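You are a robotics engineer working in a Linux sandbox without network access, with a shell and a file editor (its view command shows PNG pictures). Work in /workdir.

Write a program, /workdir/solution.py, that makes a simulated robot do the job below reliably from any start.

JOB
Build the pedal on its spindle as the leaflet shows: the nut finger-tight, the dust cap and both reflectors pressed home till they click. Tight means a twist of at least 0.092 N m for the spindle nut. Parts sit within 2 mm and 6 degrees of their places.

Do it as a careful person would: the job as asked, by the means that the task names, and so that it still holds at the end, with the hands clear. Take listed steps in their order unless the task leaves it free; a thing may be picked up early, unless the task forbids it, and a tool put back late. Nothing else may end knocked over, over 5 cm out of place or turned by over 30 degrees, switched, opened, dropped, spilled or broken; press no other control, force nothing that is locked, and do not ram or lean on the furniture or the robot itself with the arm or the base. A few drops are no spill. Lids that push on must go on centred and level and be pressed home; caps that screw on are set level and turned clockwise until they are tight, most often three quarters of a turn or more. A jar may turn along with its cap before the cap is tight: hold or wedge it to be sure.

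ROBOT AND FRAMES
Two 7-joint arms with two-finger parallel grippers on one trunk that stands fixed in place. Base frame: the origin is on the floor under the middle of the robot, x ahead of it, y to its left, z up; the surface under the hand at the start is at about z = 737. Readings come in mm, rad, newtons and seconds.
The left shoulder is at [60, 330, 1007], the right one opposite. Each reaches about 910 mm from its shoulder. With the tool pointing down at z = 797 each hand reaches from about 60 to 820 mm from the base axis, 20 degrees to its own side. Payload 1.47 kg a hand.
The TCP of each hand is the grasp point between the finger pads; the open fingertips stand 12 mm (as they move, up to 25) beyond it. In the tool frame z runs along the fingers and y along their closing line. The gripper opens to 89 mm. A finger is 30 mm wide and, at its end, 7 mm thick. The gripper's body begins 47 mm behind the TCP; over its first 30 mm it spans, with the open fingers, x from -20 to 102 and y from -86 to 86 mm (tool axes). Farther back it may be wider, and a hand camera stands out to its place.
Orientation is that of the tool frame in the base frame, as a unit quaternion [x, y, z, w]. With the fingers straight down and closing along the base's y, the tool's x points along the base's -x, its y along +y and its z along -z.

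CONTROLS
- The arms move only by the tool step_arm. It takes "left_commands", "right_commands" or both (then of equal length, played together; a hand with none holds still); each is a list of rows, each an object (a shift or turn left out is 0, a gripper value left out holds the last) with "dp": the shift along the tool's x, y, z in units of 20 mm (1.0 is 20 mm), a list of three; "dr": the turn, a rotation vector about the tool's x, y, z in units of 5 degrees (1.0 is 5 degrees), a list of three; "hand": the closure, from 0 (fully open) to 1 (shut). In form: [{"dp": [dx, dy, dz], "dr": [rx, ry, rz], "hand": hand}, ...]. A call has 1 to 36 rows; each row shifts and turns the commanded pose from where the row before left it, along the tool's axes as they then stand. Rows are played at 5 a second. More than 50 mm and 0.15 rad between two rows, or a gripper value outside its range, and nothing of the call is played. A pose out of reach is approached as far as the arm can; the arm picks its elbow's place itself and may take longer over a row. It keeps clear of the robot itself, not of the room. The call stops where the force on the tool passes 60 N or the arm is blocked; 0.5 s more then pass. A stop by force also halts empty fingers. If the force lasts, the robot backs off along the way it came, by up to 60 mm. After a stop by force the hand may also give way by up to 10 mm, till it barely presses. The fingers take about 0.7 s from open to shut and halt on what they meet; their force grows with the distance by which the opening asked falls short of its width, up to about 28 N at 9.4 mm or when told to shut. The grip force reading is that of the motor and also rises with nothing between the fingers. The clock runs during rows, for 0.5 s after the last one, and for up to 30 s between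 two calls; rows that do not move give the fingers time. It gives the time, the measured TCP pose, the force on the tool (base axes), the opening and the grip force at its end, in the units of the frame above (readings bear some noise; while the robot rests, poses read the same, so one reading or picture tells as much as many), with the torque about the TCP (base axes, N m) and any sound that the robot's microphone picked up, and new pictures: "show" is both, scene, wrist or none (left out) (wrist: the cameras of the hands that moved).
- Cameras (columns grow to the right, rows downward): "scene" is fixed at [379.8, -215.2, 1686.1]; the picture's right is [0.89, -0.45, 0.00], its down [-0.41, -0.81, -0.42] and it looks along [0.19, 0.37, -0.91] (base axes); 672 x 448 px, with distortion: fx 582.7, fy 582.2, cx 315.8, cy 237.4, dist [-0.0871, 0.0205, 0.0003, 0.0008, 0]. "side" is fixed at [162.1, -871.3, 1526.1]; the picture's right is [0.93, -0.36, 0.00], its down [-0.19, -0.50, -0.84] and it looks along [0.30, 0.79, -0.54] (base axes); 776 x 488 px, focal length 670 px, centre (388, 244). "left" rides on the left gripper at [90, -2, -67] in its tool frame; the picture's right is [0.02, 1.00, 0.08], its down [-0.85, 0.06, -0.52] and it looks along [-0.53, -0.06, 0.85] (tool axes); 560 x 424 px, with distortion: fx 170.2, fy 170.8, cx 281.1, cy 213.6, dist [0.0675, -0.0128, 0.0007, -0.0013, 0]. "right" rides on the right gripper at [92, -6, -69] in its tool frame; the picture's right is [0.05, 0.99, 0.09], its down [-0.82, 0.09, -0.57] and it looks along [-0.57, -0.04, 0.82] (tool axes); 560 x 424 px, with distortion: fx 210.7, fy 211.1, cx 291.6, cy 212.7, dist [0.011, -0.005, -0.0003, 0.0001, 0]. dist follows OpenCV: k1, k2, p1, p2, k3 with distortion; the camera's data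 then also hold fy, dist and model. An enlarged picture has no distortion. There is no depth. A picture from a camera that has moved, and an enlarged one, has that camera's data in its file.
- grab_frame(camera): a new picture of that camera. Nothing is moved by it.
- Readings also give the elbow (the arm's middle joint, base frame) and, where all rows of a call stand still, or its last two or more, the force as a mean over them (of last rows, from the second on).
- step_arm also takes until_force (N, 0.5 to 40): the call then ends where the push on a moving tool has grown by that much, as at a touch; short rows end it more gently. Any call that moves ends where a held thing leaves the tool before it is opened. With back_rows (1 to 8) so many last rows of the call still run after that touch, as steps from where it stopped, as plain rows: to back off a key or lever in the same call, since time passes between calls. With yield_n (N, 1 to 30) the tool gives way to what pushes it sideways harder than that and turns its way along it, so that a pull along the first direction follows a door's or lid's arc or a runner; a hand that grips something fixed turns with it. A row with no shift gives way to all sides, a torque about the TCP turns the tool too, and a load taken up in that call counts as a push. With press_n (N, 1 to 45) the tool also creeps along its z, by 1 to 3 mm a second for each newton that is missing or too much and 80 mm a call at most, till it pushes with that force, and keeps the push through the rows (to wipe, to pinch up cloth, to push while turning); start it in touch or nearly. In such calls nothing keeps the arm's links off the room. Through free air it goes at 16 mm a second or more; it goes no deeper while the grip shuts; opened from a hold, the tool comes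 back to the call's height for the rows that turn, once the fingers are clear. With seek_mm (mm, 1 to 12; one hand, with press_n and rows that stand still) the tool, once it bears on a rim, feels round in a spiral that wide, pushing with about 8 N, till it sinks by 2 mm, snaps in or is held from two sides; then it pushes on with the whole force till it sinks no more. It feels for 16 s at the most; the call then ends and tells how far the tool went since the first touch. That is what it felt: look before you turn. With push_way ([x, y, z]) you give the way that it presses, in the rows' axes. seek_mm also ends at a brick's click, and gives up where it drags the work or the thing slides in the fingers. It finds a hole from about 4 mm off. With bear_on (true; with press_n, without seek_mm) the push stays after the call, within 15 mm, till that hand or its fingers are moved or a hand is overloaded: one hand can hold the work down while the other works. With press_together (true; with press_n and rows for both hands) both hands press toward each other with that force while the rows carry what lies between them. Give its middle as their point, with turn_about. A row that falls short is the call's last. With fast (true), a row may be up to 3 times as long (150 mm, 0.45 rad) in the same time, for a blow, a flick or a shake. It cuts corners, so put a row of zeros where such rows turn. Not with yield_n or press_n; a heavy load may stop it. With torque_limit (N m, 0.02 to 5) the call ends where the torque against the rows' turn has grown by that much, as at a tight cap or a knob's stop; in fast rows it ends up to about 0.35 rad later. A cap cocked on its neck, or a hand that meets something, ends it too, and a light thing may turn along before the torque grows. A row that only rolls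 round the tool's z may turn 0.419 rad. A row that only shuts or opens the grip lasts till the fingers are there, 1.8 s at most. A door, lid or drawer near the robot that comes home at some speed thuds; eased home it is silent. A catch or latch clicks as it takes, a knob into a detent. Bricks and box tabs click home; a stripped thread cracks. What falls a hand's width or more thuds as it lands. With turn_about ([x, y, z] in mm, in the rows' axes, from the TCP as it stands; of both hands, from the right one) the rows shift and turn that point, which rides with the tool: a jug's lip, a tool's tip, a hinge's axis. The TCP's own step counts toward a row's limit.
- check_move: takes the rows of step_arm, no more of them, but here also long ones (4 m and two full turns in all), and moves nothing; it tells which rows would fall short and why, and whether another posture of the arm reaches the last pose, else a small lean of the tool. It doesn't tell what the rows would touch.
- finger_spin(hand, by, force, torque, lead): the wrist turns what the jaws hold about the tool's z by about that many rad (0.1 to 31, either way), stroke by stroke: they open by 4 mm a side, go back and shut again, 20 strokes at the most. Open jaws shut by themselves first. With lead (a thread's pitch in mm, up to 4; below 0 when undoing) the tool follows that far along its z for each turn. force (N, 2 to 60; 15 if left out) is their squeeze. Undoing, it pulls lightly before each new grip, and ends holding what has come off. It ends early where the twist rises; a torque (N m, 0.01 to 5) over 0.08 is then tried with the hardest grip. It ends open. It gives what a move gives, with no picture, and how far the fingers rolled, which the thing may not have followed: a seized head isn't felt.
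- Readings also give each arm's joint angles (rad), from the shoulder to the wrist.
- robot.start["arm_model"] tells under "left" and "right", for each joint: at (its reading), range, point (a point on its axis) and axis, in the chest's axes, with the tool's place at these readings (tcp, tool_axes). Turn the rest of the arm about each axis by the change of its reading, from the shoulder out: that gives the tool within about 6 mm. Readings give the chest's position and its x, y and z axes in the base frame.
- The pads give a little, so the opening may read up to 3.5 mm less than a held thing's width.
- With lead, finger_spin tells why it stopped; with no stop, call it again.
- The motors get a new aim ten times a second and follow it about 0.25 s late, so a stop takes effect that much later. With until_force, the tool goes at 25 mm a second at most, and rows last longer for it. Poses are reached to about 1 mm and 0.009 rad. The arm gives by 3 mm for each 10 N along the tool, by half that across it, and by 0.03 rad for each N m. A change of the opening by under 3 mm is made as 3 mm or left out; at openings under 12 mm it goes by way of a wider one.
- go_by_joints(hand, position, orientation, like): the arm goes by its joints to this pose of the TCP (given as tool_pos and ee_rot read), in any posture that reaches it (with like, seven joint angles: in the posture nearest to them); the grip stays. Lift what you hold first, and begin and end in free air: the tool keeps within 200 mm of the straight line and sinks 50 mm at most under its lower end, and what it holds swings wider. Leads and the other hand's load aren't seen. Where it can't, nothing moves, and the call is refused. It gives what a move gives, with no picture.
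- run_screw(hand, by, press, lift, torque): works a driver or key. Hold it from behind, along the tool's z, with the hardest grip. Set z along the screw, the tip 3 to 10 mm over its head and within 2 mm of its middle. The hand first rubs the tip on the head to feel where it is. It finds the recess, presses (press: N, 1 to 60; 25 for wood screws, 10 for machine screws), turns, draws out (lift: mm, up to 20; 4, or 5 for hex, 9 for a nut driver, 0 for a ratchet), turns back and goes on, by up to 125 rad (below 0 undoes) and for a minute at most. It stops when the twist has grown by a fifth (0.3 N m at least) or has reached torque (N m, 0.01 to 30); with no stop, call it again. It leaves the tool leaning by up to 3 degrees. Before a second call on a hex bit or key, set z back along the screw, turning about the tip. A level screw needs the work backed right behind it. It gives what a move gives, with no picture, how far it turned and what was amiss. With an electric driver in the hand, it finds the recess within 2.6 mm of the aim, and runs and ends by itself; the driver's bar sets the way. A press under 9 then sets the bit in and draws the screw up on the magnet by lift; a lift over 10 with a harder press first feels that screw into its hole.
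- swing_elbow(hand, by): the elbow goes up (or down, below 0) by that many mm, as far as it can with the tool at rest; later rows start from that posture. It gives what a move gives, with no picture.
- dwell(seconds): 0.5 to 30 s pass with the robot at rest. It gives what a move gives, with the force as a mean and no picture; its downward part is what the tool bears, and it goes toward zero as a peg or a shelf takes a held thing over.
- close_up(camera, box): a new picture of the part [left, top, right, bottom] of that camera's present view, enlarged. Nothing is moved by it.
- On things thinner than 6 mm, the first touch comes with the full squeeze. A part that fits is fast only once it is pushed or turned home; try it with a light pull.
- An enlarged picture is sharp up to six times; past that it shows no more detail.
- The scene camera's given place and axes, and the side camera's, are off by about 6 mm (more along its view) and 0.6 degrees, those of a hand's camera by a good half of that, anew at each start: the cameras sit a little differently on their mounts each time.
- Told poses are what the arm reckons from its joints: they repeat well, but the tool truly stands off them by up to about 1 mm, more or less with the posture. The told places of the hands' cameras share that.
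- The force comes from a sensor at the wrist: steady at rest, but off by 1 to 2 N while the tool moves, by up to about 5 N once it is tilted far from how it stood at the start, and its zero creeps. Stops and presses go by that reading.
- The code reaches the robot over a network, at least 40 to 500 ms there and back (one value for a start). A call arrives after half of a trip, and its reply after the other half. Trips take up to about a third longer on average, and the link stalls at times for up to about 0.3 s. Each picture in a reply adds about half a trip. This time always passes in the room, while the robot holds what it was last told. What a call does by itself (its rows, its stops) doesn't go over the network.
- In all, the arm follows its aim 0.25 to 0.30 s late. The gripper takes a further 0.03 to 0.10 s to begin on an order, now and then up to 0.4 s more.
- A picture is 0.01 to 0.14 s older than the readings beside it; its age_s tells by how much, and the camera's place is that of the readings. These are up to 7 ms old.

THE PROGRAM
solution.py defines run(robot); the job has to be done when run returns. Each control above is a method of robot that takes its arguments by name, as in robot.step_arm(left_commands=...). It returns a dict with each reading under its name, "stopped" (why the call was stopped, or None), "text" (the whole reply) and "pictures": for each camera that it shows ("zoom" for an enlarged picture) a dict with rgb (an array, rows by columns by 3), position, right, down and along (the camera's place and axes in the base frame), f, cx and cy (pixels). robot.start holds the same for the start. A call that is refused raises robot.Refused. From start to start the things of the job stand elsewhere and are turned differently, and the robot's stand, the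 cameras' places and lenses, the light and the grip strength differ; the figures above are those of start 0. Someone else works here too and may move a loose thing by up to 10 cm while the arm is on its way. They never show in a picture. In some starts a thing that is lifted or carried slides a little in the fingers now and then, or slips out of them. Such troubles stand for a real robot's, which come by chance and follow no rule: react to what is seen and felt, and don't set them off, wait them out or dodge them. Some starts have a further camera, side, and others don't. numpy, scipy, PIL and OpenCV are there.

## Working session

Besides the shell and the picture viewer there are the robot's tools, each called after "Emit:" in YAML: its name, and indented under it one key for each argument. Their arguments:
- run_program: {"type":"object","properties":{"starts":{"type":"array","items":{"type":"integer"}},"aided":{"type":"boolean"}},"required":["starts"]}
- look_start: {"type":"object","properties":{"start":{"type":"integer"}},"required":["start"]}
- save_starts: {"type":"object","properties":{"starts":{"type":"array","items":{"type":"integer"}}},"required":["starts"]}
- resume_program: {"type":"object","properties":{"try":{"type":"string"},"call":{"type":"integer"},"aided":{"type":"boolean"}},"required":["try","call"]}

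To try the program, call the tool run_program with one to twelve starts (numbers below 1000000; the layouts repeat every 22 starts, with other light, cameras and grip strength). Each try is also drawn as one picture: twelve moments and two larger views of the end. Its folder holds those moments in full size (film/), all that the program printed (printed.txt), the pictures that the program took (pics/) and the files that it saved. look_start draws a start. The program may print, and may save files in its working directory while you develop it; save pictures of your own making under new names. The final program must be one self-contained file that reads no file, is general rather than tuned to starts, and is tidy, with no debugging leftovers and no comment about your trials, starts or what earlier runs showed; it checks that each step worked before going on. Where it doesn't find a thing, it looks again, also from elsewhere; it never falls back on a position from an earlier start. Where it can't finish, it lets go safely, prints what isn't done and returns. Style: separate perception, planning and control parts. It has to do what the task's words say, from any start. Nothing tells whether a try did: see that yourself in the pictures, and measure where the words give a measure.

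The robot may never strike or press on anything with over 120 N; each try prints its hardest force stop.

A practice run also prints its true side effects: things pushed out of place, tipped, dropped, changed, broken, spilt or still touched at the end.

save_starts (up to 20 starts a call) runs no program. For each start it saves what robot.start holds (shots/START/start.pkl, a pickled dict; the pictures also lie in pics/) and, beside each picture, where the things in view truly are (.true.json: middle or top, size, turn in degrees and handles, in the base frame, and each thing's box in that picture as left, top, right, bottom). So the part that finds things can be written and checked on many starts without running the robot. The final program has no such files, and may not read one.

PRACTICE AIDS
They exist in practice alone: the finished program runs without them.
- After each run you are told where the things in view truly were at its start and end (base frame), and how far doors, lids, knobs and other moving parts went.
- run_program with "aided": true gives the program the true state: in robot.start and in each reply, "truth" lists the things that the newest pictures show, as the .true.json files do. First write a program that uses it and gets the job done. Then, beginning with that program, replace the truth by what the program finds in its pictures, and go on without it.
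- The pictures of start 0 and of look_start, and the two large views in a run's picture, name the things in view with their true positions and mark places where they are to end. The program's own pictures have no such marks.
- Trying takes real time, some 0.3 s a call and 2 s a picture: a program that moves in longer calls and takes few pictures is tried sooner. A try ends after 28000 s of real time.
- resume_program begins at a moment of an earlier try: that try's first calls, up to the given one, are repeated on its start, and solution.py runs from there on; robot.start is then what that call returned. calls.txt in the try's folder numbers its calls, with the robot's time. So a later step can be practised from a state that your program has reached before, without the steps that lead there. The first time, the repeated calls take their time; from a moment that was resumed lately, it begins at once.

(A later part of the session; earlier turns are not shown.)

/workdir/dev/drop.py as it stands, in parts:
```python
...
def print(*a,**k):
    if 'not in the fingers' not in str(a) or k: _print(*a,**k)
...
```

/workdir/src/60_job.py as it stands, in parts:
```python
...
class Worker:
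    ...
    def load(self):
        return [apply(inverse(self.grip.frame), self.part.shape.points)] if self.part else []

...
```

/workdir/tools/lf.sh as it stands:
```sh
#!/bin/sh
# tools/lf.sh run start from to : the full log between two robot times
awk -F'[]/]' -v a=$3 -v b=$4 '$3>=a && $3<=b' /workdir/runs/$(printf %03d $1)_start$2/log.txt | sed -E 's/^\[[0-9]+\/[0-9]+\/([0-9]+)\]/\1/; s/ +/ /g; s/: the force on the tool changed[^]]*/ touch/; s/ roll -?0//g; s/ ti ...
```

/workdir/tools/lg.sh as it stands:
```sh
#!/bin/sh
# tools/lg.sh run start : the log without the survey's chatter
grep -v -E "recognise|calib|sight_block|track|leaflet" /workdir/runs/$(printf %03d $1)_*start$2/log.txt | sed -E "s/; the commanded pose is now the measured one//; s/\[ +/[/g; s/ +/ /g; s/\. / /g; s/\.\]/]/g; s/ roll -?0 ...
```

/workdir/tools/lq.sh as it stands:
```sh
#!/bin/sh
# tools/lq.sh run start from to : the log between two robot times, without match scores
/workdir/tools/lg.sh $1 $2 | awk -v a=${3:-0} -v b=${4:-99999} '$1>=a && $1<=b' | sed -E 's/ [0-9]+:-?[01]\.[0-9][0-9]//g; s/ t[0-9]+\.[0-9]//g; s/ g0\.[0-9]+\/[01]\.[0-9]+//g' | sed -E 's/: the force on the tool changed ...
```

```bash
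cd /workdir && python3 dev/view.py 3 520 47/186:95,96,-96,103,-113,-121; cat src/25_kit.py | sed -n 60,205p
```

```text
        return self.shape.high[2] > 15

    @property
    def keyed(self):
        """Whether it goes onto its seat only at one heading."""
        return self.seat.on_body and not self.round

    @property
    def flips(self):
        """The turns, end for end, that could be mistaken for each other."""
        return [np.eye(4), about(self.shape.middle, turn(x=180))][:1 + self.sided]

    @property
    def middle(self):
        return apply(self.pose, self.shape.middle)

    def resting(self, rotation, point):
        """Its pose when it lies this way round, with its middle over this point of the ground."""
        x, y, _ = apply(rotation, self.shape.middle)
        return shift(*point - np.array([x, y, apply(rotation, self.shape.points)[:, 2].min()])) @ rotation

    def squared(self, pose, tolerance):
        """The pose, with a lean within the tolerance put down to the error of measuring."""
        lean, level = wrapped(tilt(pose), 90), unit(np.cross(UP, pose[:3, 2]))
        if abs(lean) < tolerance:
            pose = about(apply(pose, self.shape.middle), turn(*-lean * level)) @ pose
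        if self.round and 15 < tilt(pose) < 165:
            pose = pose @ turn(z=wrapped(heading(level @ pose[:3, :3]) - 90, 15))
        return pose


def kit(s):
    """The parts at scale s, in the leaflet's order."""
    def hold(low, high, width, *more, **options):
        return Hold((low * s, high * s), width * s, *more, **options)

    def seat(home, mouth, caught, release, force, opening, across=0.0, **options):
        return Seat(shift(across * s, 0, home * s), (mouth - home) * s, (caught - home) * s,
                    tuple((height - home) * s for height in release), force, opening * s, **options)

    def lying(step, span=360, roll=0):
        return [spin @ turn(x=90) @ turn(z=roll) for spin in spins(step, span)]

    def ring(name, paint, outer, inner, height, bands, home):
        return Part(name, paint, ring_shape(outer, inner, height, bands).scaled(s), spins(15), [np.eye(4)],
                    [hold(0.4, height - 0.4, 2 * outer)], home)

    def reflector(name, across):
        ends = [np.eye(4), about((0, 0, 26.15 * s), turn(x=180))]
        return Part(name, "orange", Shape([box(2.3, 6.45, (0, 52.3), rounding=0.4)], 1.0).scaled(s),
                    [end @ spin for end in ends for spin in spins(180)],
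                    spins(15, 180) + lying(10, 180, 90) + lying(10, 180),
                    [hold(42, 52, 4.6, (90,), flat=3), hold(42, 50, 12.9, cost=3, flat=1.8),
                     hold(-1.8, 1.8, 52.3, cost=5, flat=5, frame=shift(z=26.15 * s) @ turn(y=90) @ turn(z=90))],
                    seat(17.9, 70.07, 58, (32,), 40, 0, across, on_body=True, clicks=True))

    return [ring("seal", "black", 12.05, 6.15, 4.1, (), seat(39.5, SPINDLE_TIP, 120, (39.5, 100), 38, 13.8)),
            ring("red bearing", "red", 12.04, 6.2, 6, (8.12, 10.58),
                 seat(43.6, SPINDLE_TIP, 120, (43.6, 100), 38, 13.8)),
            Part("body", "blue", body_shape().scaled(s), spins(180), spins(10, 180) + lying(10, 180),
                 [hold(70.5, 77, 31.9, (0, -19, 19, -40, 40, -65, 65, 90)),
                  hold(33, 49, 27.2, (83.5, 90, 96.5), 2.4, 1)],
                 seat(40.5, SPINDLE_TIP, 70, (40.5,), 17, 13.8), sided=True),
            ring("green bearing", "green", 11.05, 4.18, 7, (6.47, 9.36),
                 seat(115.6, SPINDLE_TIP, 132.2, (129,), 38, 11, shallow=True)),
            Part("nut", "steel", nut_shape().scaled(s), spins(60), spins(15, 60) + lying(15, 180),
                 [hold(1, 8.5, 13.06, flat=2.5), hold(1, 8.5, 14.6, (90,), cost=9)],
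                 seat(122.9, SPINDLE_TIP, 134.5, (130.5,), 8, 0, threaded=True)),
            Part("dust cap", "black", cap_shape().scaled(s), spins(15), [np.eye(4)] + lying(15, 180),
                 [hold(3, 15.5, 32.5)], seat(77, 82.3, 80.5, (78,), 44, 0, on_body=True, clicks=True), sided=True),
            reflector("first reflector", 42), reflector("second reflector", -42)]


class Scene:
    """Where the things on the table are, as far as known. The block stands loose on a loose board."""

    def __init__(self, block, scale):
        self.board = self.block = block
        self.leaflet, self.leaflet_shape = None, leaflet_shape()
        self.parts, self.gauged = kit(scale), []
        self.body, self.top_bearing = self.parts[2:4]
        self.resize(scale)

    def resize(self, scale):
        self.scale = scale
        self.block_shape, self.board_shape = block_shape().scaled(scale), board_shape().scaled(scale)
        self.fittings = [shape.scaled(scale) for shape in fitting_shapes()]
        for part, sized in zip(self.parts, kit(scale)):
            part.shape, part.symmetries, part.holds, part.seat = sized.shape, sized.symmetries, sized.holds, sized.seat

    @property
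    def table(self):
        return self.board[2, 3] + self.board_shape.low[2]

    def home(self, part):
        return (self.body.pose if part.seat.on_body else self.block) @ part.seat.home

    def over_board(self, point):
        return self.board_shape.contains(apply(inverse(self.board), point) * [1, 1, 0] - UP)

    def ground(self, point):
        """The point of the table, the board, the block or a peg that lies under this one."""
        on_board, on_block = [apply(inverse(pose), point)[:2] / self.scale for pose in (self.board, self.block)]
        height = 27 if abs(on_block).max() < 50 else 8 if length(PEGS - on_board).min() < 8 else 0
        raised = self.over_board(around(point, 3)).any()
        return np.array([*point[:2], self.board[2, 3] + height * self.scale if raised else self.table])

    def standing(self, *without):
        """The (shape, pose) of all that stands on the board or beside it, without these shapes."""
        things = [(self.block_shape, self.block), *[(shape, self.board) for shape in self.fittings],
                  *[(part.shape, part.pose) for part in self.parts if part.pose is not None]]
        return [(shape, pose) for shape, pose in things if shape not in without]

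    def things(self, *without):
        leaflet = [] if self.leaflet is None else [(self.leaflet_shape, self.leaflet)]
        return [(self.board_shape, self.board)] + leaflet + self.standing(*without)

    def may_prop(self, part, middle):
        """Whether the edge of anything is near enough to prop up the part, if that lies at this point."""
        return any(length(apply(pose, shape.points)[:, :2] - middle[:2]).min() < part.shape.radius + 4
                   for shape, pose in self.things(part.shape))

    def carry(self, motion, chosen):
        for part in self.parts:
            if part.pose is not None and chosen(part):
                part.pose = motion @ part.pose

    def reframe(self, motion):
        """Moves everything, for each hand and posture measures in a slightly different frame."""
        self.carry(motion, lambda part: True)
        self.board, self.block = motion @ self.board, motion @ self.block
        self.leaflet = None if self.leaflet is None else motion @ self.leaflet

    def move_board(self, pose):
        motion = pose @ inverse(self.board)
        self.carry(motion, lambda part: self.over_board(part.middle))
        self.board, self.block = pose, motion @ self.block

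    def move_block(self, pose):
        self.reframe(shift(z=pose[2, 3] - self.block[2, 3]))
        self.carry(pose @ inverse(self.block), lambda part: part.mounted)
        self.block = pose

    def move_body(self, pose):
        self.carry(pose @ inverse(self.body.pose), lambda part: part.mounted and part.seat.on_body)
        self.body.pose = pose
```

View /tmp/a.png

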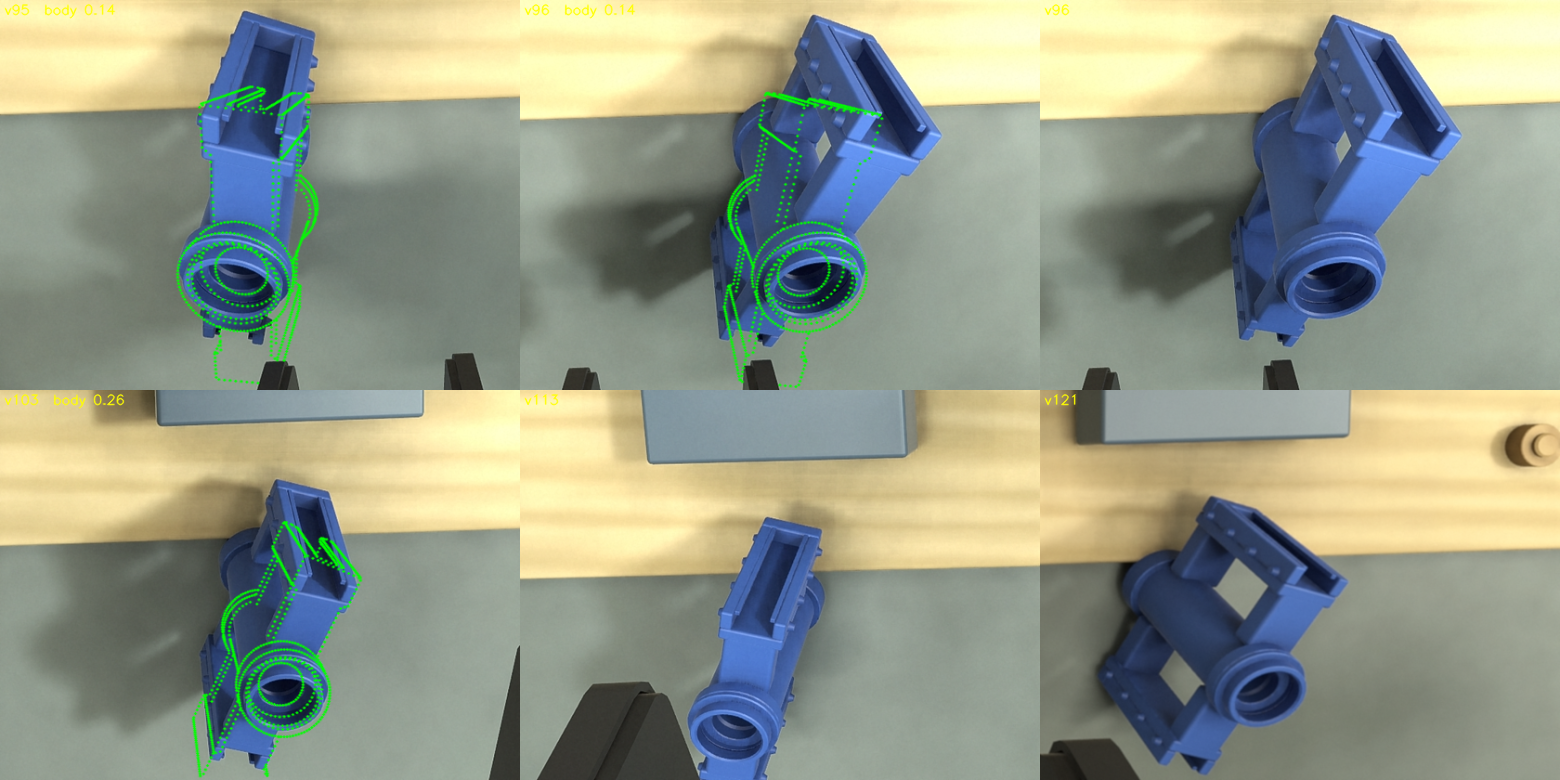

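Emit:
save_starts:
  starts: [186,190,193,195]

```text
shots/186: start.pkl, pics/000_scene.true.json, pics/000_right.true.json, pics/000_left.true.json, pics/000_side.true.json
shots/190: start.pkl, pics/000_scene.true.json, pics/000_right.true.json, pics/000_left.true.json, pics/000_side.true.json
shots/193: start.pkl, pics/000_scene.true.json, pics/000_right.true.json, pics/000_left.true.json, pics/000_side.true.json
shots/195: start.pkl, pics/000_scene.true.json, pics/000_right.true.json, pics/000_left.true.json, pics/000_side.true.json
```

```bash
cd /workdir && cat > dev/odd.py <<'EOF'
import json,glob,sys,os
lo=int(sys.argv[1]) if len(sys.argv)>1 else 0
n=0
for d in sorted(glob.glob('shots/*'),key=lambda d:int(d.split('/')[1])):
    s=int(d.split('/')[1])
    if s<lo: continue
    n+=1; T={}
    for f in glob.glob(d+'/pics/*.true.json'):
        j=json.load(open(f))
        for t in (j if isinstance(j,list) else j.get('things',[])): T[(t['name'],tuple(t['centre']))]=t
    o=[(t['name'],t['centre'],t['yaw'],t['tilt']) for t in T.values() if t['tilt']>7 and not ('body' in t['name'] and abs(t['tilt']-90)<2)]
    if o: print(s,s%22,o)
print(n)
EOF
python3 dev/odd.py; tools/lq.sh 47 193 300 700 | head -70
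```

```text
53 9 [('dust cap', [843.0, 63.0, 741.0], 136.0, 180)]
75 9 [('dust cap', [851.0, 64.0, 745.0], 134.0, 146)]
76 10 [('pedal body', [456.0, 41.0, 755.0], -36.0, 92)]
97 9 [('dust cap', [850.0, 65.0, 745.0], 137.0, 149)]
186 10 [('pedal body', [480.0, 78.0, 783.0], -20.0, 25)]
83
308 press [9.8 38 3.5] 4.1 2.7:2 2.9:6 3.1:11(-5,-3) 3.3:14(-4,-3) 3.4:17(-4,-2) 3.6:22(-5,-3) 3.7:25(-4,-2) 3.7:29(-4,-2) 3.8:32(-4,-2) 4.0:36(-4,-2) 4.0:38(-4,-2) 4.1:40 2.8:2 w 12.8
320 fixture True [669.86 -37.77 745.77] yaw -12.3
320 mounted seal True [0.4 0.07 0.05] yaw 0.2 tilt 4.5 high 5 
320 transfer red bearing right cost 7.9 w 23 pick [703 94 779] face -150 lean 38 end [661 -40 814] face -162 lean 37 h 0.0 foot [-8.76 -0 25.99]
331 not reached [0.41 1.47 -0.52] [-0.05 -0.08 0.2 ]
335 loose red bearing True [712.79 98.48 755.9 ] [712.79 98.48 753.02] yaw -0.0 table 733.8 
335 transfer red bearing right cost 7.9 w 23 pick [705 94 779] face -150 lean 38 end [664 -40 813] face -162 lean 37 h 0.0 foot [-8.76 -0 25.99]
345 work_free True -8.3:0 w 23.1
345 transfer red bearing right cost 3.8 w 23 end [664 -40 813] face -162 lean 37 h 0.0 foot [-8.76 -0 25.99]
352 fixture True [669.53 -37.96 746.47] yaw -12.3
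352 held d(tool) [-0.03 -0 -0.35] rot [-0.07 0.26 -0.03]
356 held d(tool) [0.02 0.01 -0.01] rot [0.01 -0.03 -0.05]
364 press [9 5 1.8] 10.3 1.8:1 10.2:0 w 23.1
383 press [79.2 8 4 ] 67.5 66.9:2 67.0:8(-4,-2) 67.4:7 67.5:10 67.4:1 w 23.1
386 touch red bearing right cost 5.4 w 0 end [661 -44 824] face -147 lean 52 foot [-22.3 0 30.1]
395 fixture True [669.78 -37.68 745.98] yaw -12.4
395 mounted red bearing True [0.09 -0.12 10.39] yaw 0.5 tilt 0.9 high -138 
395 touch red bearing right cost 5.0 w 0 end [666 -44 825] face -117 lean 45 foot [-21.09 0 31.29]
415 press [20.6 14 3.5] 3.4 2.6:1 2.6:6 2.8:11 3.2:13 3.4:15 3.1:1 w 13.7
423 press [21.1 22 3.5] 3.8 3.3:1 3.4:6 3.5:9 3.6:15 3.7:19(-5,-4) 3.8:22 3.4:3 w 13.7
435 press [21.3 30 3.5] 5.1 4.0:4 4.3:9 4.4:13 4.5:17 4.7:22(-4,-3) 4.7:25 5.0:29 5.1:32(-4,-3) 4.8:2 w 13.7
448 press [20.2 38 3.5] 6.2 2.7:2 3.0:7 3.1:11 3.2:15 3.3:20(-5,-3) 3.6:23 5.7:25 5.9:30(-5,-4) 6.0:34(-4,-3) 6.2:36 6.2:38 5.6:2 w 13.7
462 press [18 38 3.5] 5.3 2.4:2 2.6:7 2.7:12 2.8:16(-4,-2) 2.9:21(-4,-4) 3.1:24 3.8:27 5.0:30 5.1:35(-4,-2) 5.2:38 5.3:41(-4,-2) 4.5:2 w 13.7
475 press [16.7 38 3.5] 5.1 2.5:2 2.7:6 3.1:11 3.2:15 3.3:20 3.9:23 4.8:26 4.9:30(-4,-3) 5.0:34(-4,-2) 5.1:38(-4,-3) 4.5:2 w 13.2
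488 press [15.6 38 3.5] 5.0 2.8:2 3.0:6 3.3:10 3.4:16 3.4:19(-4,-3) 3.5:24 3.7:27 4.8:29 4.8:34 5.0:40(-5,-4) 4.3:3 w 13.2
501 press [14.6 38 3.5] 5.1 2.6:2 2.8:6 3.0:11 3.1:14 3.2:20(-4,-3) 3.4:23 4.2:26 4.8:30(-4,-3) 4.9:34(-4,-2) 5.0:37(-4,-3) 5.1:39 4.4:2 w 13.2
514 press [13.5 38 3.5] 4.8 3.0:2 3.2:6 3.4:11 3.5:15 3.5:18 3.4:23 3.5:27 4.6:31(-4,-2) 4.7:34 4.8:39 4.0:3 w 13.2
528 press [12.7 38 3.5] 5.5 2.7:1 3.0:6 3.3:11 3.4:14 3.4:19(-4,-3) 4.0:22(-4,-2) 4.4:25 5.2:30(-4,-2) 5.3:35(-5,-3) 5.4:37 5.5:40 4.4:2 w 13.2
537 not reached [-0.77 0.59 -1.36] [-0.11 -0.07 0.03]
540 fixture True [671.29 -36.51 745.68] yaw -12.4
540 mounted red bearing True [0.17 -0.06 0.66] yaw -1.1 tilt 3.5 high 39 
540 transfer body right cost 1.4 w 31 pick [549 106 822] face -99 lean 5 end [670 -37 873] face -151 lean 5 h 0.0 foot [-6.18 -0 87.75]
561 not reached [-0.53 1.53 0.92] [0.13 -0.05 -0.15]
565 loose body True [548.31 106.89 773.42] [548.31 106.89 733.69] yaw 100.4 table 733.7 
565 transfer body right cost 1.4 w 31 pick [548 105 822] face -99 lean 5 end [669 -37 873] face -151 lean 5 h 0.0 foot [-6.21 -0 87.99]
592 work_free True -4.4:-1 -7.5:-1 -10.7:-1 w 30.9
592 transfer body right cost 0.4 w 31 end [669 -37 873] face -151 lean 5 h 0.0 foot [-6.21 -0 87.99]
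600 fixture True [670.74 -37.14 745.73] yaw -12.3
600 held d(tool) [0.21 0.58 0.24] rot [-0.49 -0.1 0.18]
603 held d(tool) [0.05 -0.06 0.01] rot [0.01 0.03 0.06]
610 press [9 5 1.8] 8.6 8.6:0 w 30.9
630 press [84.2 8 4 ] 74.1 74.0:3 74.0:7>1.7 74.1:9>1.8 74.7:0>1.9 w 30.9
634 touch body right cost 1.4 w 0 end [677 -33 895] face -147 lean 10 foot [-26.97 0 107.07]
639 not reached [-0.01 1.3 0.64] [0.07 -0.05 0.07]
641 fixture False [670.74 -37.14 745.73] yaw -12.3 body [0.78 2.22 9.13] yaw 59.7
651 SETBACK the spindle did not show where it was
651 touch body right cost 1.4 w 0 end [677 -33 895] face -147 lean 10 foot [-26.97 0 107.07]
660 fixture True [670.73 -37.08 745.53] yaw -12.3 body [-1.53 -2.8 0.4 ] yaw 59.1
660 touch body right cost 1.1 w 31 end [668 -41 873] face -137 lean 5 foot [-6.21 -0 87.99]
676 not reached [-0.84 0.47 0.91] [0.29 0.03 0 ]
677 fixture False [670.73 -37.08 745.53] yaw -12.3 body [-1.53 -2.8 0.4 ] yaw 59.1
689 SETBACK the spindle did not show where it was
689 touch body right cost 1.2 w 31 end [668 -41 873] face -118 lean 5 foot [-6.21 0 87.99]
698 not reached [-0.18 0.83 0.92] [-0.14 -0.32 -0.29]
700 fixture True [670.92 -36.92 746.8 ] yaw -12.3 body [-2.08 -3.6 0 ] yaw 59.9
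```

```bash
cd /workdir && W=330 tools/lf.sh 47 193 634 1000 | grep -v "press\|work_free\|track" | head -60
```

```text
634 touch body right cost 1.4 w 0 end [677. -33. 895.] face -147 lean 10 h None foot [-26.97 0. 107.07]
641 fixture False [670.74 -37.14 745.73] yaw -12.3 body [0.78 2.22 9.13] yaw 59.7 v48:0.86 v49:0.86 =0.81 t0.2 v48:0.49 v49:0.42 =0.40 t0.2 v48:0.49 v49:0.42 =0.40 t0.2
651 SETBACK the spindle did not show where it was
651 touch body right cost 1.4 w 0 end [677. -33. 895.] face -147 lean 10 h None foot [-26.97 0. 107.07]
660 fixture True [670.73 -37.08 745.53] yaw -12.3 body [-1.53 -2.8 0.4 ] yaw 59.1 v51:0.86 v52:0.88 =0.82 t0.1 v51:0.49 v52:0.35 =0.44 t0.1 v51:0.49 v52:0.36 =0.46 t0.3
660 touch body right cost 1.1 w 31 end [668. -41. 873.] face -137 lean 5 h None foot [-6.21 -0. 87.99]
677 fixture False [670.73 -37.08 745.53] yaw -12.3 body [-1.53 -2.8 0.4 ] yaw 59.1 v53:0.88 v54:0.91 =0.86 t0.1 v53:0.44 v54:0.59 =0.44 t0.3 v53:0.44 v54:0.59 =0.44 t0.3
689 SETBACK the spindle did not show where it was
689 touch body right cost 1.2 w 31 end [668. -41. 873.] face -118 lean 5 h None foot [-6.21 0. 87.99]
700 fixture True [670.92 -36.92 746.8 ] yaw -12.3 body [-2.08 -3.6 0. ] yaw 59.9 v56:0.91 v57:0.89 =0.86 t0.1 v56:0.52 v57:0.53 =0.49 t0.4 v56:0.46 v57:0.55 =0.46 t0.8 v56:0.88 v57:0.29 =0.89 t0.0
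725 fixture True [670.99 -36.79 747.11] yaw -12.2 body [-1.89 -3.32 0. ] yaw 87.9 v58:0.77 v59:0.93 =0.73 t0.1 v58:0.34 v59:0.36 =0.37 t0.1 v58:0.56 v59:0.53 =0.54 t0.4 v58:0.41 v59:0.88 =0.88 t0.0
725 transfer green bearing right cost 1.3 w 21 pick [ 581. -165. 776.] face -170 lean -0 end [665. -41. 892.] face -147 lean -0 h 12.9 foot [ 7. -0. 20.78]
740 loose green bearing True [ 587.78 -162.97 756.78] [ 587.78 -162.97 753.4 ] yaw -4.4 table 734.1 v60:0.95 v61:0.95 =0.93 t0.8 
740 transfer green bearing right cost 1.3 w 21 pick [ 581. -164. 774.] face -169 lean -0 end [665. -40. 891.] face -147 lean -0 h 12.9 foot [ 7. -0. 20.78]
765 transfer green bearing right cost 0.0 w 21 end [665. -40. 891.] face -147 lean -0 h 12.9 foot [ 7. -0. 20.78]
772 fixture True [670.82 -36.7 746.21] yaw -12.4 body [-1.62 -2.22 0. ] yaw 88.0 v62:0.88 v63:0.90 =0.81 t0.1 v62:0.57 v63:0.61 =0.50 t0.1 v62:0.48 v63:0.54 =0.50 t0.3 v62:0.93 v63:0.89 =0.90 t0.0
772 held d(tool) [-0.09 -0.07 0.73] rot [ 1.44 -2.41 3.36] v64:0.81
780 held d(tool) [ 0.05 -0.06 -0.04] rot [0.6 0.05 0.27] v65:0.78
800 touch green bearing right cost 1.1 w 0 end [671. -37. 893.] face -147 lean -0 h None foot [ 0. 0. 35.54]
806 fixture False [670.82 -36.7 746.21] yaw -12.4 body [-1.62 -2.22 0. ] yaw 88.0 v66:0.67 v67:0.70 =0.72 t0.1 v66:0.51 v67:0.38 =0.37 t0.3 v66:0.51 v67:0.38 =0.37 t0.3
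817 SETBACK the spindle did not show where it was
817 touch green bearing right cost 1.1 w 0 end [670. -37. 893.] face -147 lean -0 h None foot [ 0. 0. 35.54]
827 fixture False [670.26 -36.76 746.21] yaw -12.3 body [-1.62 -2.22 0. ] yaw 88.0 v69:0.70 v70:0.78 =0.75 t0.0 v69:0.50 v70:0.48 =0.41 t0.1 v69:0.50 v70:0.48 =0.41 t0.1
838 SETBACK the spindle did not show where it was
838 touch green bearing right cost 1.0 w 0 end [670. -36. 893.] face -161 lean -0 h None foot [ 0. 0. 35.54]
846 fixture False [669.7 -36.39 746.21] yaw -11.5 body [-1.62 -2.22 0. ] yaw 88.0 v72:0.84 v73:0.78 =0.76 t0.0 v72:0.44 v73:0.47 =0.44 t0.1 v72:0.44 v73:0.47 =0.44 t0.1
856 SETBACK the spindle did not show where it was
856 touch green bearing right cost 1.1 w 0 end [671. -37. 893.] face -147 lean -0 h None foot [ 0. 0. 35.54]
867 fixture False [670.5 -36.65 746.21] yaw -12.3 body [-1.62 -2.22 0. ] yaw 88.0 v75:0.69 v76:0.62 =0.73 t0.0 v75:0.50 v76:0.48 =0.36 t0.2 v75:0.50 v76:0.48 =0.36 t0.2
879 SETBACK the spindle did not show where it was
879 touch green bearing right cost 1.1 w 0 end [670. -37. 893.] face -147 lean -0 h None foot [ 0. 0. 35.54]
888 fixture False [670.39 -36.91 746.21] yaw -12.4 body [-1.62 -2.22 0. ] yaw 88.0 v78:0.71 v79:0.77 =0.79 t0.1 v78:0.54 v79:0.47 =0.42 t0.2 v78:0.54 v79:0.47 =0.42 t0.2
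900 SETBACK the spindle did not show where it was
900 touch green bearing right cost 1.0 w 0 end [670. -37. 893.] face -147 lean -0 h None foot [ 0. 0. 35.54]
910 fixture False [670.05 -36.83 746.21] yaw -12.3 body [-1.62 -2.22 0. ] yaw 88.0 v81:0.76 v82:0.78 =0.77 t0.1 v81:0.52 v82:0.48 =0.42 t0.2 v81:0.52 v82:0.48 =0.42 t0.2
921 SETBACK the spindle did not show where it was
921 touch green bearing right cost 1.1 w 0 end [670. -37. 893.] face -147 lean -0 h None foot [ 0. 0. 35.54]
930 fixture False [670.32 -36.51 746.21] yaw -12.3 body [-1.62 -2.22 0. ] yaw 88.0 v84:0.77 v85:0.72 =0.75 t0.0 v84:0.55 v85:0.46 =0.43 t0.2 v84:0.55 v85:0.46 =0.43 t0.2
940 SETBACK the spindle did not show where it was
940 touch green bearing right cost 1.1 w 0 end [670. -37. 893.] face -147 lean -0 h None foot [ 0. 0. 35.54]
951 fixture False [670.38 -36.89 746.21] yaw -12.3 body [-1.62 -2.22 0. ] yaw 88.0 v87:0.70 v88:0.58 =0.75 t0.0 v87:0.57 v88:0.49 =0.41 t0.2 v87:0.57 v88:0.49 =0.41 t0.2
961 SETBACK the spindle did not show where it was
961 SETBACK the green bearing could not be fitted
```

```bash
cd /workdir && python3 dev/view.py 3 520 47/193:-48,48,49,-66,66,67; cat dev/view.py; cat src/30_vision.py
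```

```text
import sys,glob,pickle,time,os
os.environ['OMP_NUM_THREADS']='1'
exec(''.join(open(f).read() for f in sorted(glob.glob('/workdir/src/*.py'))))
from PIL import Image
np.set_printoptions(precision=2,suppress=True,linewidth=200)
def rundir(r):
    """'22/50' -> runs/022_start50"""
    a,b=r.split('/'); return glob.glob(f'/workdir/runs/{int(a):03d}_*start{b}')[0]
def getview(r,n):
    d=pickle.load(open(f'{rundir(r)}/v{n:03d}.pkl','rb'))
    rgb=cv2.imdecode(d['jpg'],1); tool=d['tool']
    bl=fingers(tool,d['width'])+[(s,tool) for s in hand_shapes(round(d['width']))[:5]]
    v=View(dict(rgb=rgb,f=d['f'],cx=d['c'][0]+.5,cy=d['c'][1]+.5),d['pose'],bl); v.n=n; v.d=d; v.tool=tool
    return v
def getscene(v):
    s=v.d['scene']; sc=Scene(s['block'],s['scale']); sc.leaflet=s['leaflet']; sc.board=s.get('board',s['block'])
    for p,(pose,m) in zip(sc.parts,s['parts']): p.pose=pose; p.mounted=m
    return sc
def overlay(v,items,size=None,text=''):
    im=v.rgb.astype(np.uint8).copy()
    for sh,pose in items:
        for p in Trace(v,sh,pose).drawn()[1]: cv2.circle(im,tuple(np.round(p*16).astype(int)),14,(0,255,0),-1,cv2.LINE_AA,4)
    if size: im=cv2.resize(im,(size,size*3//4),interpolation=cv2.INTER_AREA)
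    cv2.putText(im,f'v{v.n} {text}',(4,14),0,.45,(255,255,0),1,cv2.LINE_AA)
    return im
def sheet(ims,cols,out='/tmp/a.png'):
    ims=list(ims)
    while len(ims)%cols: ims.append(ims[0]*0)
    Image.fromarray(np.vstack([np.hstack(ims[i:i+cols]) for i in range(0,len(ims),cols)])).save(out)
def P(p): return 'None' if p is None else f"{place(p)} yaw {heading(p[:3,0]):.1f} tilt {tilt(p):.1f}"
if __name__=='__main__':
    # view.py cols width run/start:n,n,n ...   (negative n: no overlay)
    cols,size=int(sys.argv[1]),int(sys.argv[2]); ims=[]
    for a in sys.argv[3:]:
        r,ns=a.split(':'); F=pickle.load(open(rundir(r)+'/fits.pkl','rb'))
        for n in map(int,ns.split(',')):
            v=getview(r,abs(n)); items=[]; t=''
            if n>0 and v.d['scene']:
                sc=getscene(v); S={p.name:p.shape for p in sc.parts}; S['block']=sc.block_shape
                for k,(pose,s) in F.get(n,{}).items(): items.append((S[k],pose)); t+=f' {k[:6]} {s:.2f}'
            ims.append(overlay(v,items,size,t))
    sheet(ims,cols)


# ---------------------------------------------------------------------------------------------
# Perception: matching shapes to pictures
# ---------------------------------------------------------------------------------------------

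class View:
    """A picture without distortion, the pose of its camera, and the (shape, pose) of each finger in it."""

    def __init__(self, picture, pose, blockers=()):
        self.rgb = picture["rgb"].astype(np.float32)
        self.size = np.array(self.rgb.shape[1::-1])
        self.focal, self.centre = picture["f"], np.array([picture["cx"], picture["cy"]]) - 0.5
        self.pose, self.blockers = pose, list(blockers)
        self.fields = {}

    @property
    def eye(self):
        return place(self.pose)

    def grain(self, points):
        """The size of a pixel at these points."""
        return np.maximum((points - self.eye) @ self.pose[:3, 2], 1.0) / self.focal

    def project(self, points):
        return ((points - self.eye) @ self.pose[:3, :2]) / self.grain(points)[..., None] + self.centre

    def cast(self, pixels, point, normal=UP):
        """Where the rays through these pixels meet a plane."""
        rays = (pixels - self.centre) / self.focal @ self.pose[:3, :2].T + self.pose[:3, 2]
        return self.eye + rays * ((point - self.eye) @ normal / (rays @ normal))[..., None]

    def shows(self, points):
        pixels = self.project(points)
        return ((pixels > 3) & (pixels < self.size - 4)).all(-1)

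    def edge_field(self, shrink):
        """Edges of the shrunk picture as complex numbers: twice their direction, and a strength up to 1."""
        if shrink not in self.fields:
            small = cv2.resize(self.rgb, None, fx=1 / shrink, fy=1 / shrink, interpolation=cv2.INTER_AREA)
            small = 22 * np.sqrt(cv2.GaussianBlur(small, (0, 0), 0.5 + 0.5 / shrink) + 10)
            slope = (cv2.Scharr(small, -1, 1, 0) + 1j * cv2.Scharr(small, -1, 0, 1)) / 32
            field = (slope ** 2).sum(-1)
            self.fields[shrink] = (field / (abs(field) + 25)).astype(np.complex64)
        return self.fields[shrink]


def sample(image, pixels):
    pixels = np.asarray(pixels, np.float32)
    return cv2.remap(image, pixels[..., 0], pixels[..., 1], cv2.INTER_LINEAR, borderMode=cv2.BORDER_REPLICATE)


def unblocked(view, points, blockers=()):
    """Which points are in the picture and not behind one of the blockers, each a (shape, pose)."""
    seen = view.shows(points)
    for shape, pose in [*view.blockers, *blockers]:
        back = inverse(pose)
        seen[seen] = ~shape.hides(apply(back, points[seen]), apply(back, view.eye))
    return seen


class Trace:
    """The edges that a shape in a given pose should show in one view."""

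    def __init__(self, view, shape, pose, blockers=()):
        points, tangents, contour = shape.outline(apply(inverse(pose), view.eye))
        points = apply(pose, points)
        seen = unblocked(view, points, blockers)
        self.view, self.points, self.tangents = view, points[seen], tangents[seen] @ pose[:3, :3].T
        foreshortening = length(np.cross(unit(self.tangents), unit(self.points - view.eye)))
        self.weights = np.where(contour[seen], 1.0, 0.5) * foreshortening

    def drawn(self, motion=np.eye(4)):
        """The moved points, their pixels and the edges' normals in the picture."""
        points = apply(motion, self.points)
        pixels = self.view.project(points)
        along = self.view.project(apply(motion, self.points + 0.1 * self.tangents)) - pixels
        return points, pixels, unit(along[:, ::-1] * [1, -1])

    def best_shift(self, shrink, reach):
        """How well the edges agree with the picture (up to 1) at the best shift within reach, in pixels."""
        if len(self.points) < 8:
            return 0.0, np.zeros(2)
        some = np.linspace(0, len(self.points) - 1, min(len(self.points), 200)).astype(int)
        _, pixels, normals = self.drawn()
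        cols, rows = ((pixels[some] + 0.5) / shrink).astype(int).T
        steps = int(np.ceil(reach / shrink))
        field = np.pad(self.view.edge_field(shrink), (steps, steps + 1))
        windows = np.lib.stride_tricks.sliding_window_view(field, (2 * steps + 1,) * 2)[rows, cols]
        expected = self.weights[some] * (normals[some] @ [1, -1j]) ** 2 / self.weights[some].sum()
        scores = np.einsum("i,ijk->jk", expected.astype(np.complex64), windows).real
        row, col = np.unravel_index(scores.argmax(), scores.shape)
        return float(scores[row, col]), (np.array([col, row]) - steps) * shrink

    def gaps(self, motion, reach):
        """For each moved point: itself, the way across its edge, the mm to the picture's edge, and a weight."""
        points, pixels, normals = self.drawn(motion)
        grain = self.view.grain(points)
        step, ticks = max(reach / np.median(grain) / 8, 0.35), np.arange(-9, 10)
        image = cv2.GaussianBlur(self.view.rgb, (0, 0), max(0.6, 0.7 * step))
        line = pixels[:, None] + step * ticks[:, None] * normals[:, None]
        colours = sum(sample(image, line + side * normals[:, None, ::-1] * [1, -1]) for side in (-2, 0, 2)) / 3
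        slope = length(colours[:, 2:] - colours[:, :-2]) / (2 * step)
        before, here, after = slope[:, :-2], slope[:, 1:-1], slope[:, 2:]
        peaks = here * ((here >= after) & (here > before))
        best = np.arange(len(points)), np.argmax(np.sqrt(peaks) * np.exp(-0.5 * (ticks[2:-2] / 6) ** 2), 1)
        between = 0.5 * (before - after)[best] / np.minimum((before - 2 * here + after)[best], -1e-6)
        gaps = (ticks[2:-2][best[1]] + np.clip(between, -0.5, 0.5)) * step * grain
        strength = (peaks[best] * max(1.0, step)) ** 2
        weights = self.weights * strength / (strength + 9) / (1 + (gaps / (2.8 * step * grain)) ** 2) ** 2
        across = normals @ self.view.pose[:3, :2].T
        across -= np.outer(dot(normals, pixels - self.view.centre) / self.view.focal, self.view.pose[:3, 2])
        return points, across, gaps, weights / (0.025 + 1.6 * grain ** 2)


def fit(traces, pivot, spread, reach):
    """The motion that lays the traces on the pictures' edges, found within about reach mm.

    The spread tells how far it may go: shifts along and turns about the pivot's axes, and growth.
    """
    spread, values = np.append(spread, [1e-6] * (7 - len(spread))), np.zeros(7)
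    traces = [trace for trace in traces if len(trace.points) >= 8]
    motion, back = np.eye(4), inverse(pivot)
    for now in np.geomspace(reach, 0.25, 7) if traces else ():
        points, across, gaps, weights = map(np.concatenate, zip(*[trace.gaps(motion, now) for trace in traces]))
        points, across = apply(back, points) - values[:3], across @ pivot[:3, :3]
        slopes = np.column_stack([across, np.radians(np.cross(points, across)), dot(points, across)]) * spread
        normal = slopes.T @ (slopes * weights[:, None]) + np.eye(7)
        values += spread * np.linalg.solve(normal, slopes.T @ (weights * gaps) - values / spread)
        motion = pivot @ nudge(values) @ grown(1 + values[6]) @ back
    return motion


def agreement(view, shape, pose, blockers=()):
    """How well the picture shows the shape in just this pose, from about 0 to 1."""
    shrink = max(1, round(0.3 / view.grain(apply(pose, shape.middle))))
    return Trace(view, shape, pose, blockers).best_shift(shrink, 0)[0]


def refine(views, shape, pose, spread, reach, blockers=(), axes=np.eye(4)):
    """The pose that fits these views best, starting from one that is nearly right."""
    for now in (reach, min(reach, 0.6)):
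        pivot = placed(axes, apply(pose, shape.middle))
        pose = fit([Trace(view, shape, pose, blockers) for view in views], pivot, spread, now) @ pose
    return pose


def match(view, shape, guesses, radius, spread, blockers=(), axes=np.eye(4), level=True):
    """Slides each guess up to radius mm, level or across the view, and refines the best: (agreement, pose)."""
    found = []
    for guess in guesses:
        middle = apply(guess, shape.middle)
        grain = view.grain(middle)
        shrink = max(1, round(np.clip(shape.radius / 32, 0.45, 5) / grain))
        score, offset = Trace(view, shape, guess, blockers).best_shift(shrink, radius / grain)
        target = view.cast(view.project(middle) + offset, middle, UP if level else unit(middle - view.eye))
        found.append((score, shift(*target - middle) @ guess, 2.2 * shrink * grain))
    poses = [refine([view], shape, pose, spread, reach, blockers, axes)
             for _, pose, reach in sorted(found, key=lambda entry: -entry[0])[:3]]
    return best_of((agreement(view, shape, pose, blockers), pose) for pose in poses)


def camera_error(sightings):
    """The motion that takes a hand camera from its told pose to its true one, in the tool frame.

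    Each sighting is a view in the tool frame and the pose of a finger that it shows.
    """
    rows, wanted = [], []
    for view, pose in sightings:
        trace = Trace(view, finger_shape(), pose)
        middle = trace.points.mean(0)
        grain = view.grain(middle)
        _, offset = trace.best_shift(max(1, round(0.8 / grain)), 11 / grain)
        seen = view.cast(view.project(middle) + offset, middle, unit(middle - view.eye))
        rows.append(np.eye(3) - np.outer(*[unit(seen - view.eye)] * 2))
        wanted.append(rows[-1] @ (seen - middle))
    motion = shift(*np.linalg.lstsq(np.vstack(rows), np.concatenate(wanted), rcond=None)[0])
    for reach in (2.0, 0.6):
        traces = [Trace(view, finger_shape(), motion @ pose) for view, pose in sightings]
        motion = fit(traces, traces[0].view.pose, [4, 4, 4, 0.2, 0.2, 0.2], reach) @ motion
    return min(agreement(view, finger_shape(), motion @ pose) for view, pose in sightings), inverse(motion)
```

View /tmp/a.png

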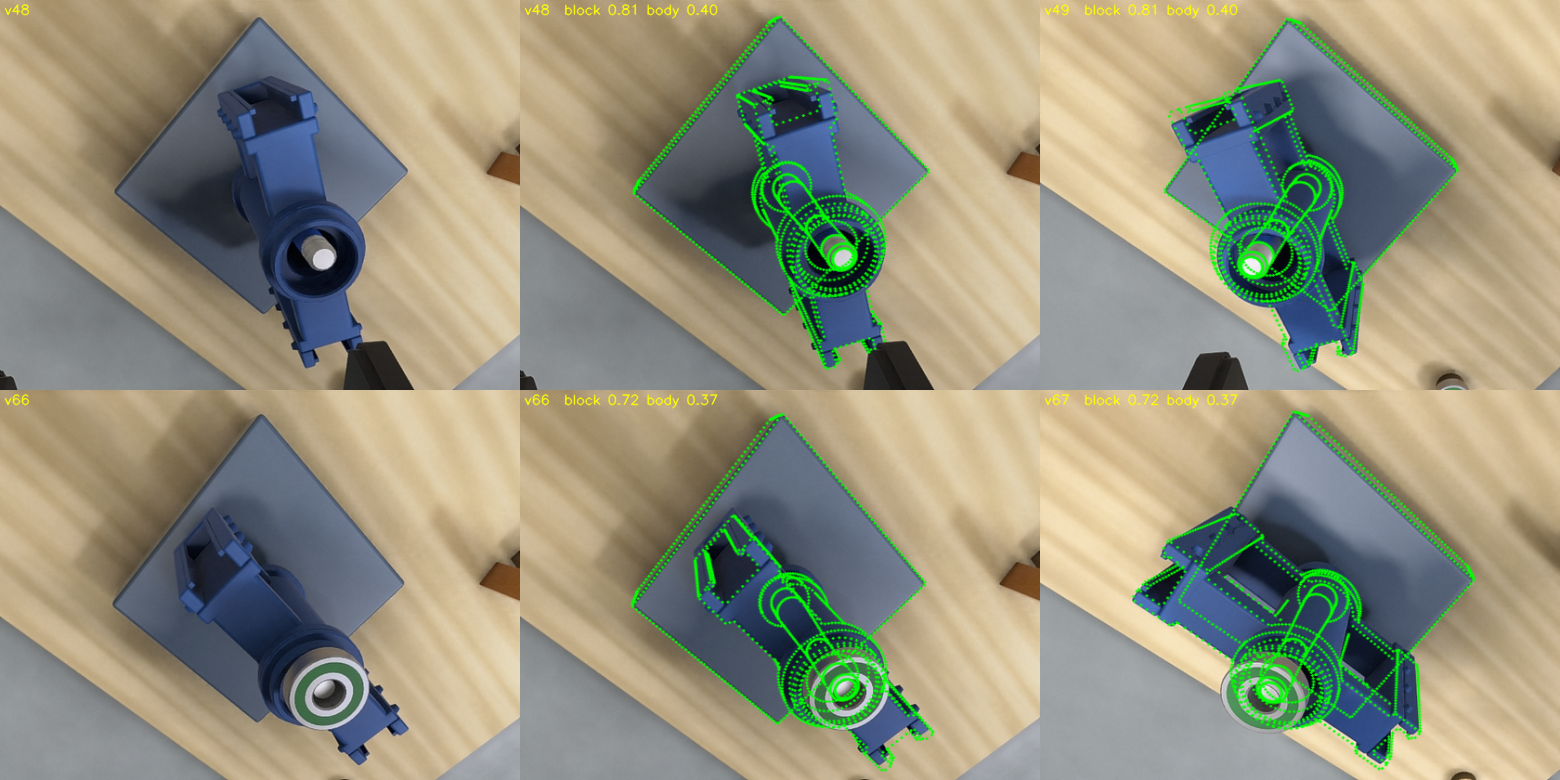

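```bash
cd /workdir && t=$(grep -m1 "the nut is not in" runs/047_start190/log.txt | awk -F'[]/]' '{print $3}'); tools/lq.sh 47 190 $((t-70)) $((t+40)) | head -32; echo; t=$(grep -m1 "cap is not in" runs/047_start195/log.txt | awk -F'[]/]' '{print $3}'); tools/lq.sh 47 195 $((t-200)) $((t+60)) | head -60
```

```text
737 press [13.9 14 3.5] 10.7 3.9:4 4.3:8 5.6:10 8.4:12 10.5:10 10.7:15 10.6:2 w 9.2
751 press [7.2 38 3.5] 4.1 4.0:6 4.0:9 4.0:12 4.0:17(-4,-3) 4.0:21(-4,-2) 4.0:25(-4,-3) 4.0:29(-4,-3) 4.0:33(-4,-3) 4.1:37(-4,-2) 4.1:39 4.0:2 w 9.2
762 fixture True [626.97 -25.6 756.45] yaw 8.8 body [0.07 0.16 0 ] yaw -88.9
762 mounted green bearing True [0.39 0.04 0.37] yaw 0.1 tilt 1.5 high 13 
762 transfer nut right cost 2.1 w 12 pick [661 -232 772] face -164 lean -0 end [627 -26 904] face -156 lean -0 h 7.0 foot [0 -0 26.54]
776 loose nut True [659.9 -232.12 748.98] [659.9 -232.12 744.8 ] yaw 16.0 table 744.8 
776 transfer nut right cost 2.1 w 12 pick [660 -232 771] face -164 lean -0 end [625 -26 903] face -156 lean -0 h 7.0 foot [0 -0 26.54]
789 work_free True -3.5:-2 -7.7:-2 -10.5:-2 w 12.0
789 transfer nut right cost 0.0 w 12 end [625 -26 903] face -156 lean -0 h 7.0 foot [0 -0 26.54]
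796 fixture True [626.85 -25.64 756.15] yaw 8.9 body [0 -0 0] yaw -89.0
796 held d(tool) [-0.55 -0.06 1.13] rot [0.11 0.35 0 ]
801 reply right ['stopped in row 7 (right hand): the held thing left the tool'] [627 -25 914] face -156 lean -0 w 0.0 F [-0.5 -1.2 0.2]
801 SETBACK the nut is not in the fingers

1442 reply right ['fingers rolled: 18.675', 'strokes: 7'] [642 21 888] face 49 lean -0 w 19.1 F [0 0 0.8]
1458 fixture True [641.9 20.48 749.07] yaw -5.6 body [0 0 0] yaw -90.1
1458 mounted nut True [0.13 0 0.46] yaw -4.8 tilt 0.6 high 140 
1458 touch nut right cost 0.2 w 12 end [642 20 890] face -130 lean -0 foot [0 0 26.85]
1466 not reached [-1.1 0.22 -0.49] [0.09 -0.46 -0.08]
1484 reply right ['fingers rolled: 1.1', 'strokes: 3', 'stopped: the twist at the wrist rose to the torque asked for'] [642 21 889] face 146 lean -0 w 19.1 F [0.2 0 0.7]
1500 wrench True twist -21 0.02 -0.02 0.04 0.09 0.09 0.09 0.10 0.10 0.10 0.10 0.25 0.02
1510 fixture True [642.05 20.59 749.17] yaw -5.7 body [0 0 0] yaw -90.1
1510 mounted nut True [0.13 -0.04 0.23] yaw 20.1 tilt 0.1 high -175 
1510 transfer dust cap right cost 2.7 w 30 pick [828 -177 768] face -164 lean 22 end [641 20 889] face -141 lean 22 h 0.9 foot [-10.28 -0 28.01]
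1524 loose dust cap False [829.17 -177.05 747.73] [829.17 -177.05 738.07] yaw 1.4 table 738.1 
1524 SETBACK it could not be taken from where it was last seen
1532 not reached [1.85 2.09 -1.04] [-0.36 -0.18 0.04]
1536 transfer dust cap right cost 1.6 w 30 pick [787 -259 765] face -175 lean 10 end [645 23 886] face -141 lean 10 h 0.9 foot [-8.49 -0 25.53]
1550 not reached [-1.21 0.21 0.37] [-0.08 0.11 0.17]
1555 loose dust cap True [782.57 -259.18 747.17] [782.57 -259.18 737.52] yaw 15.1 table 737.5 
1555 transfer dust cap right cost 1.6 w 30 pick [786 -259 764] face -180 lean 10 end [645 23 885] face -141 lean 10 h 0.9 foot [-8.49 -0 25.53]
1562 not reached [0.21 -0.81 -1.38] [0.21 0.1 0.05]
1572 work_free True -4.4:-1 -10.5:-1 w 30.0
1572 transfer dust cap right cost 0.3 w 30 end [645 23 885] face -141 lean 10 h 0.9 foot [-8.49 -0 25.53]
1575 reply right ['heard: thud', 'stopped in row 7 (right hand): the held thing left the tool'] [772 -235 910] face -176 lean 10 w 0.0 F [-0.1 -0.6 0.9]
1575 SETBACK the dust cap is not in the fingers
1584 not reached [-0.95 0.73 -0.84] [-0.39 0.07 0.15]
```

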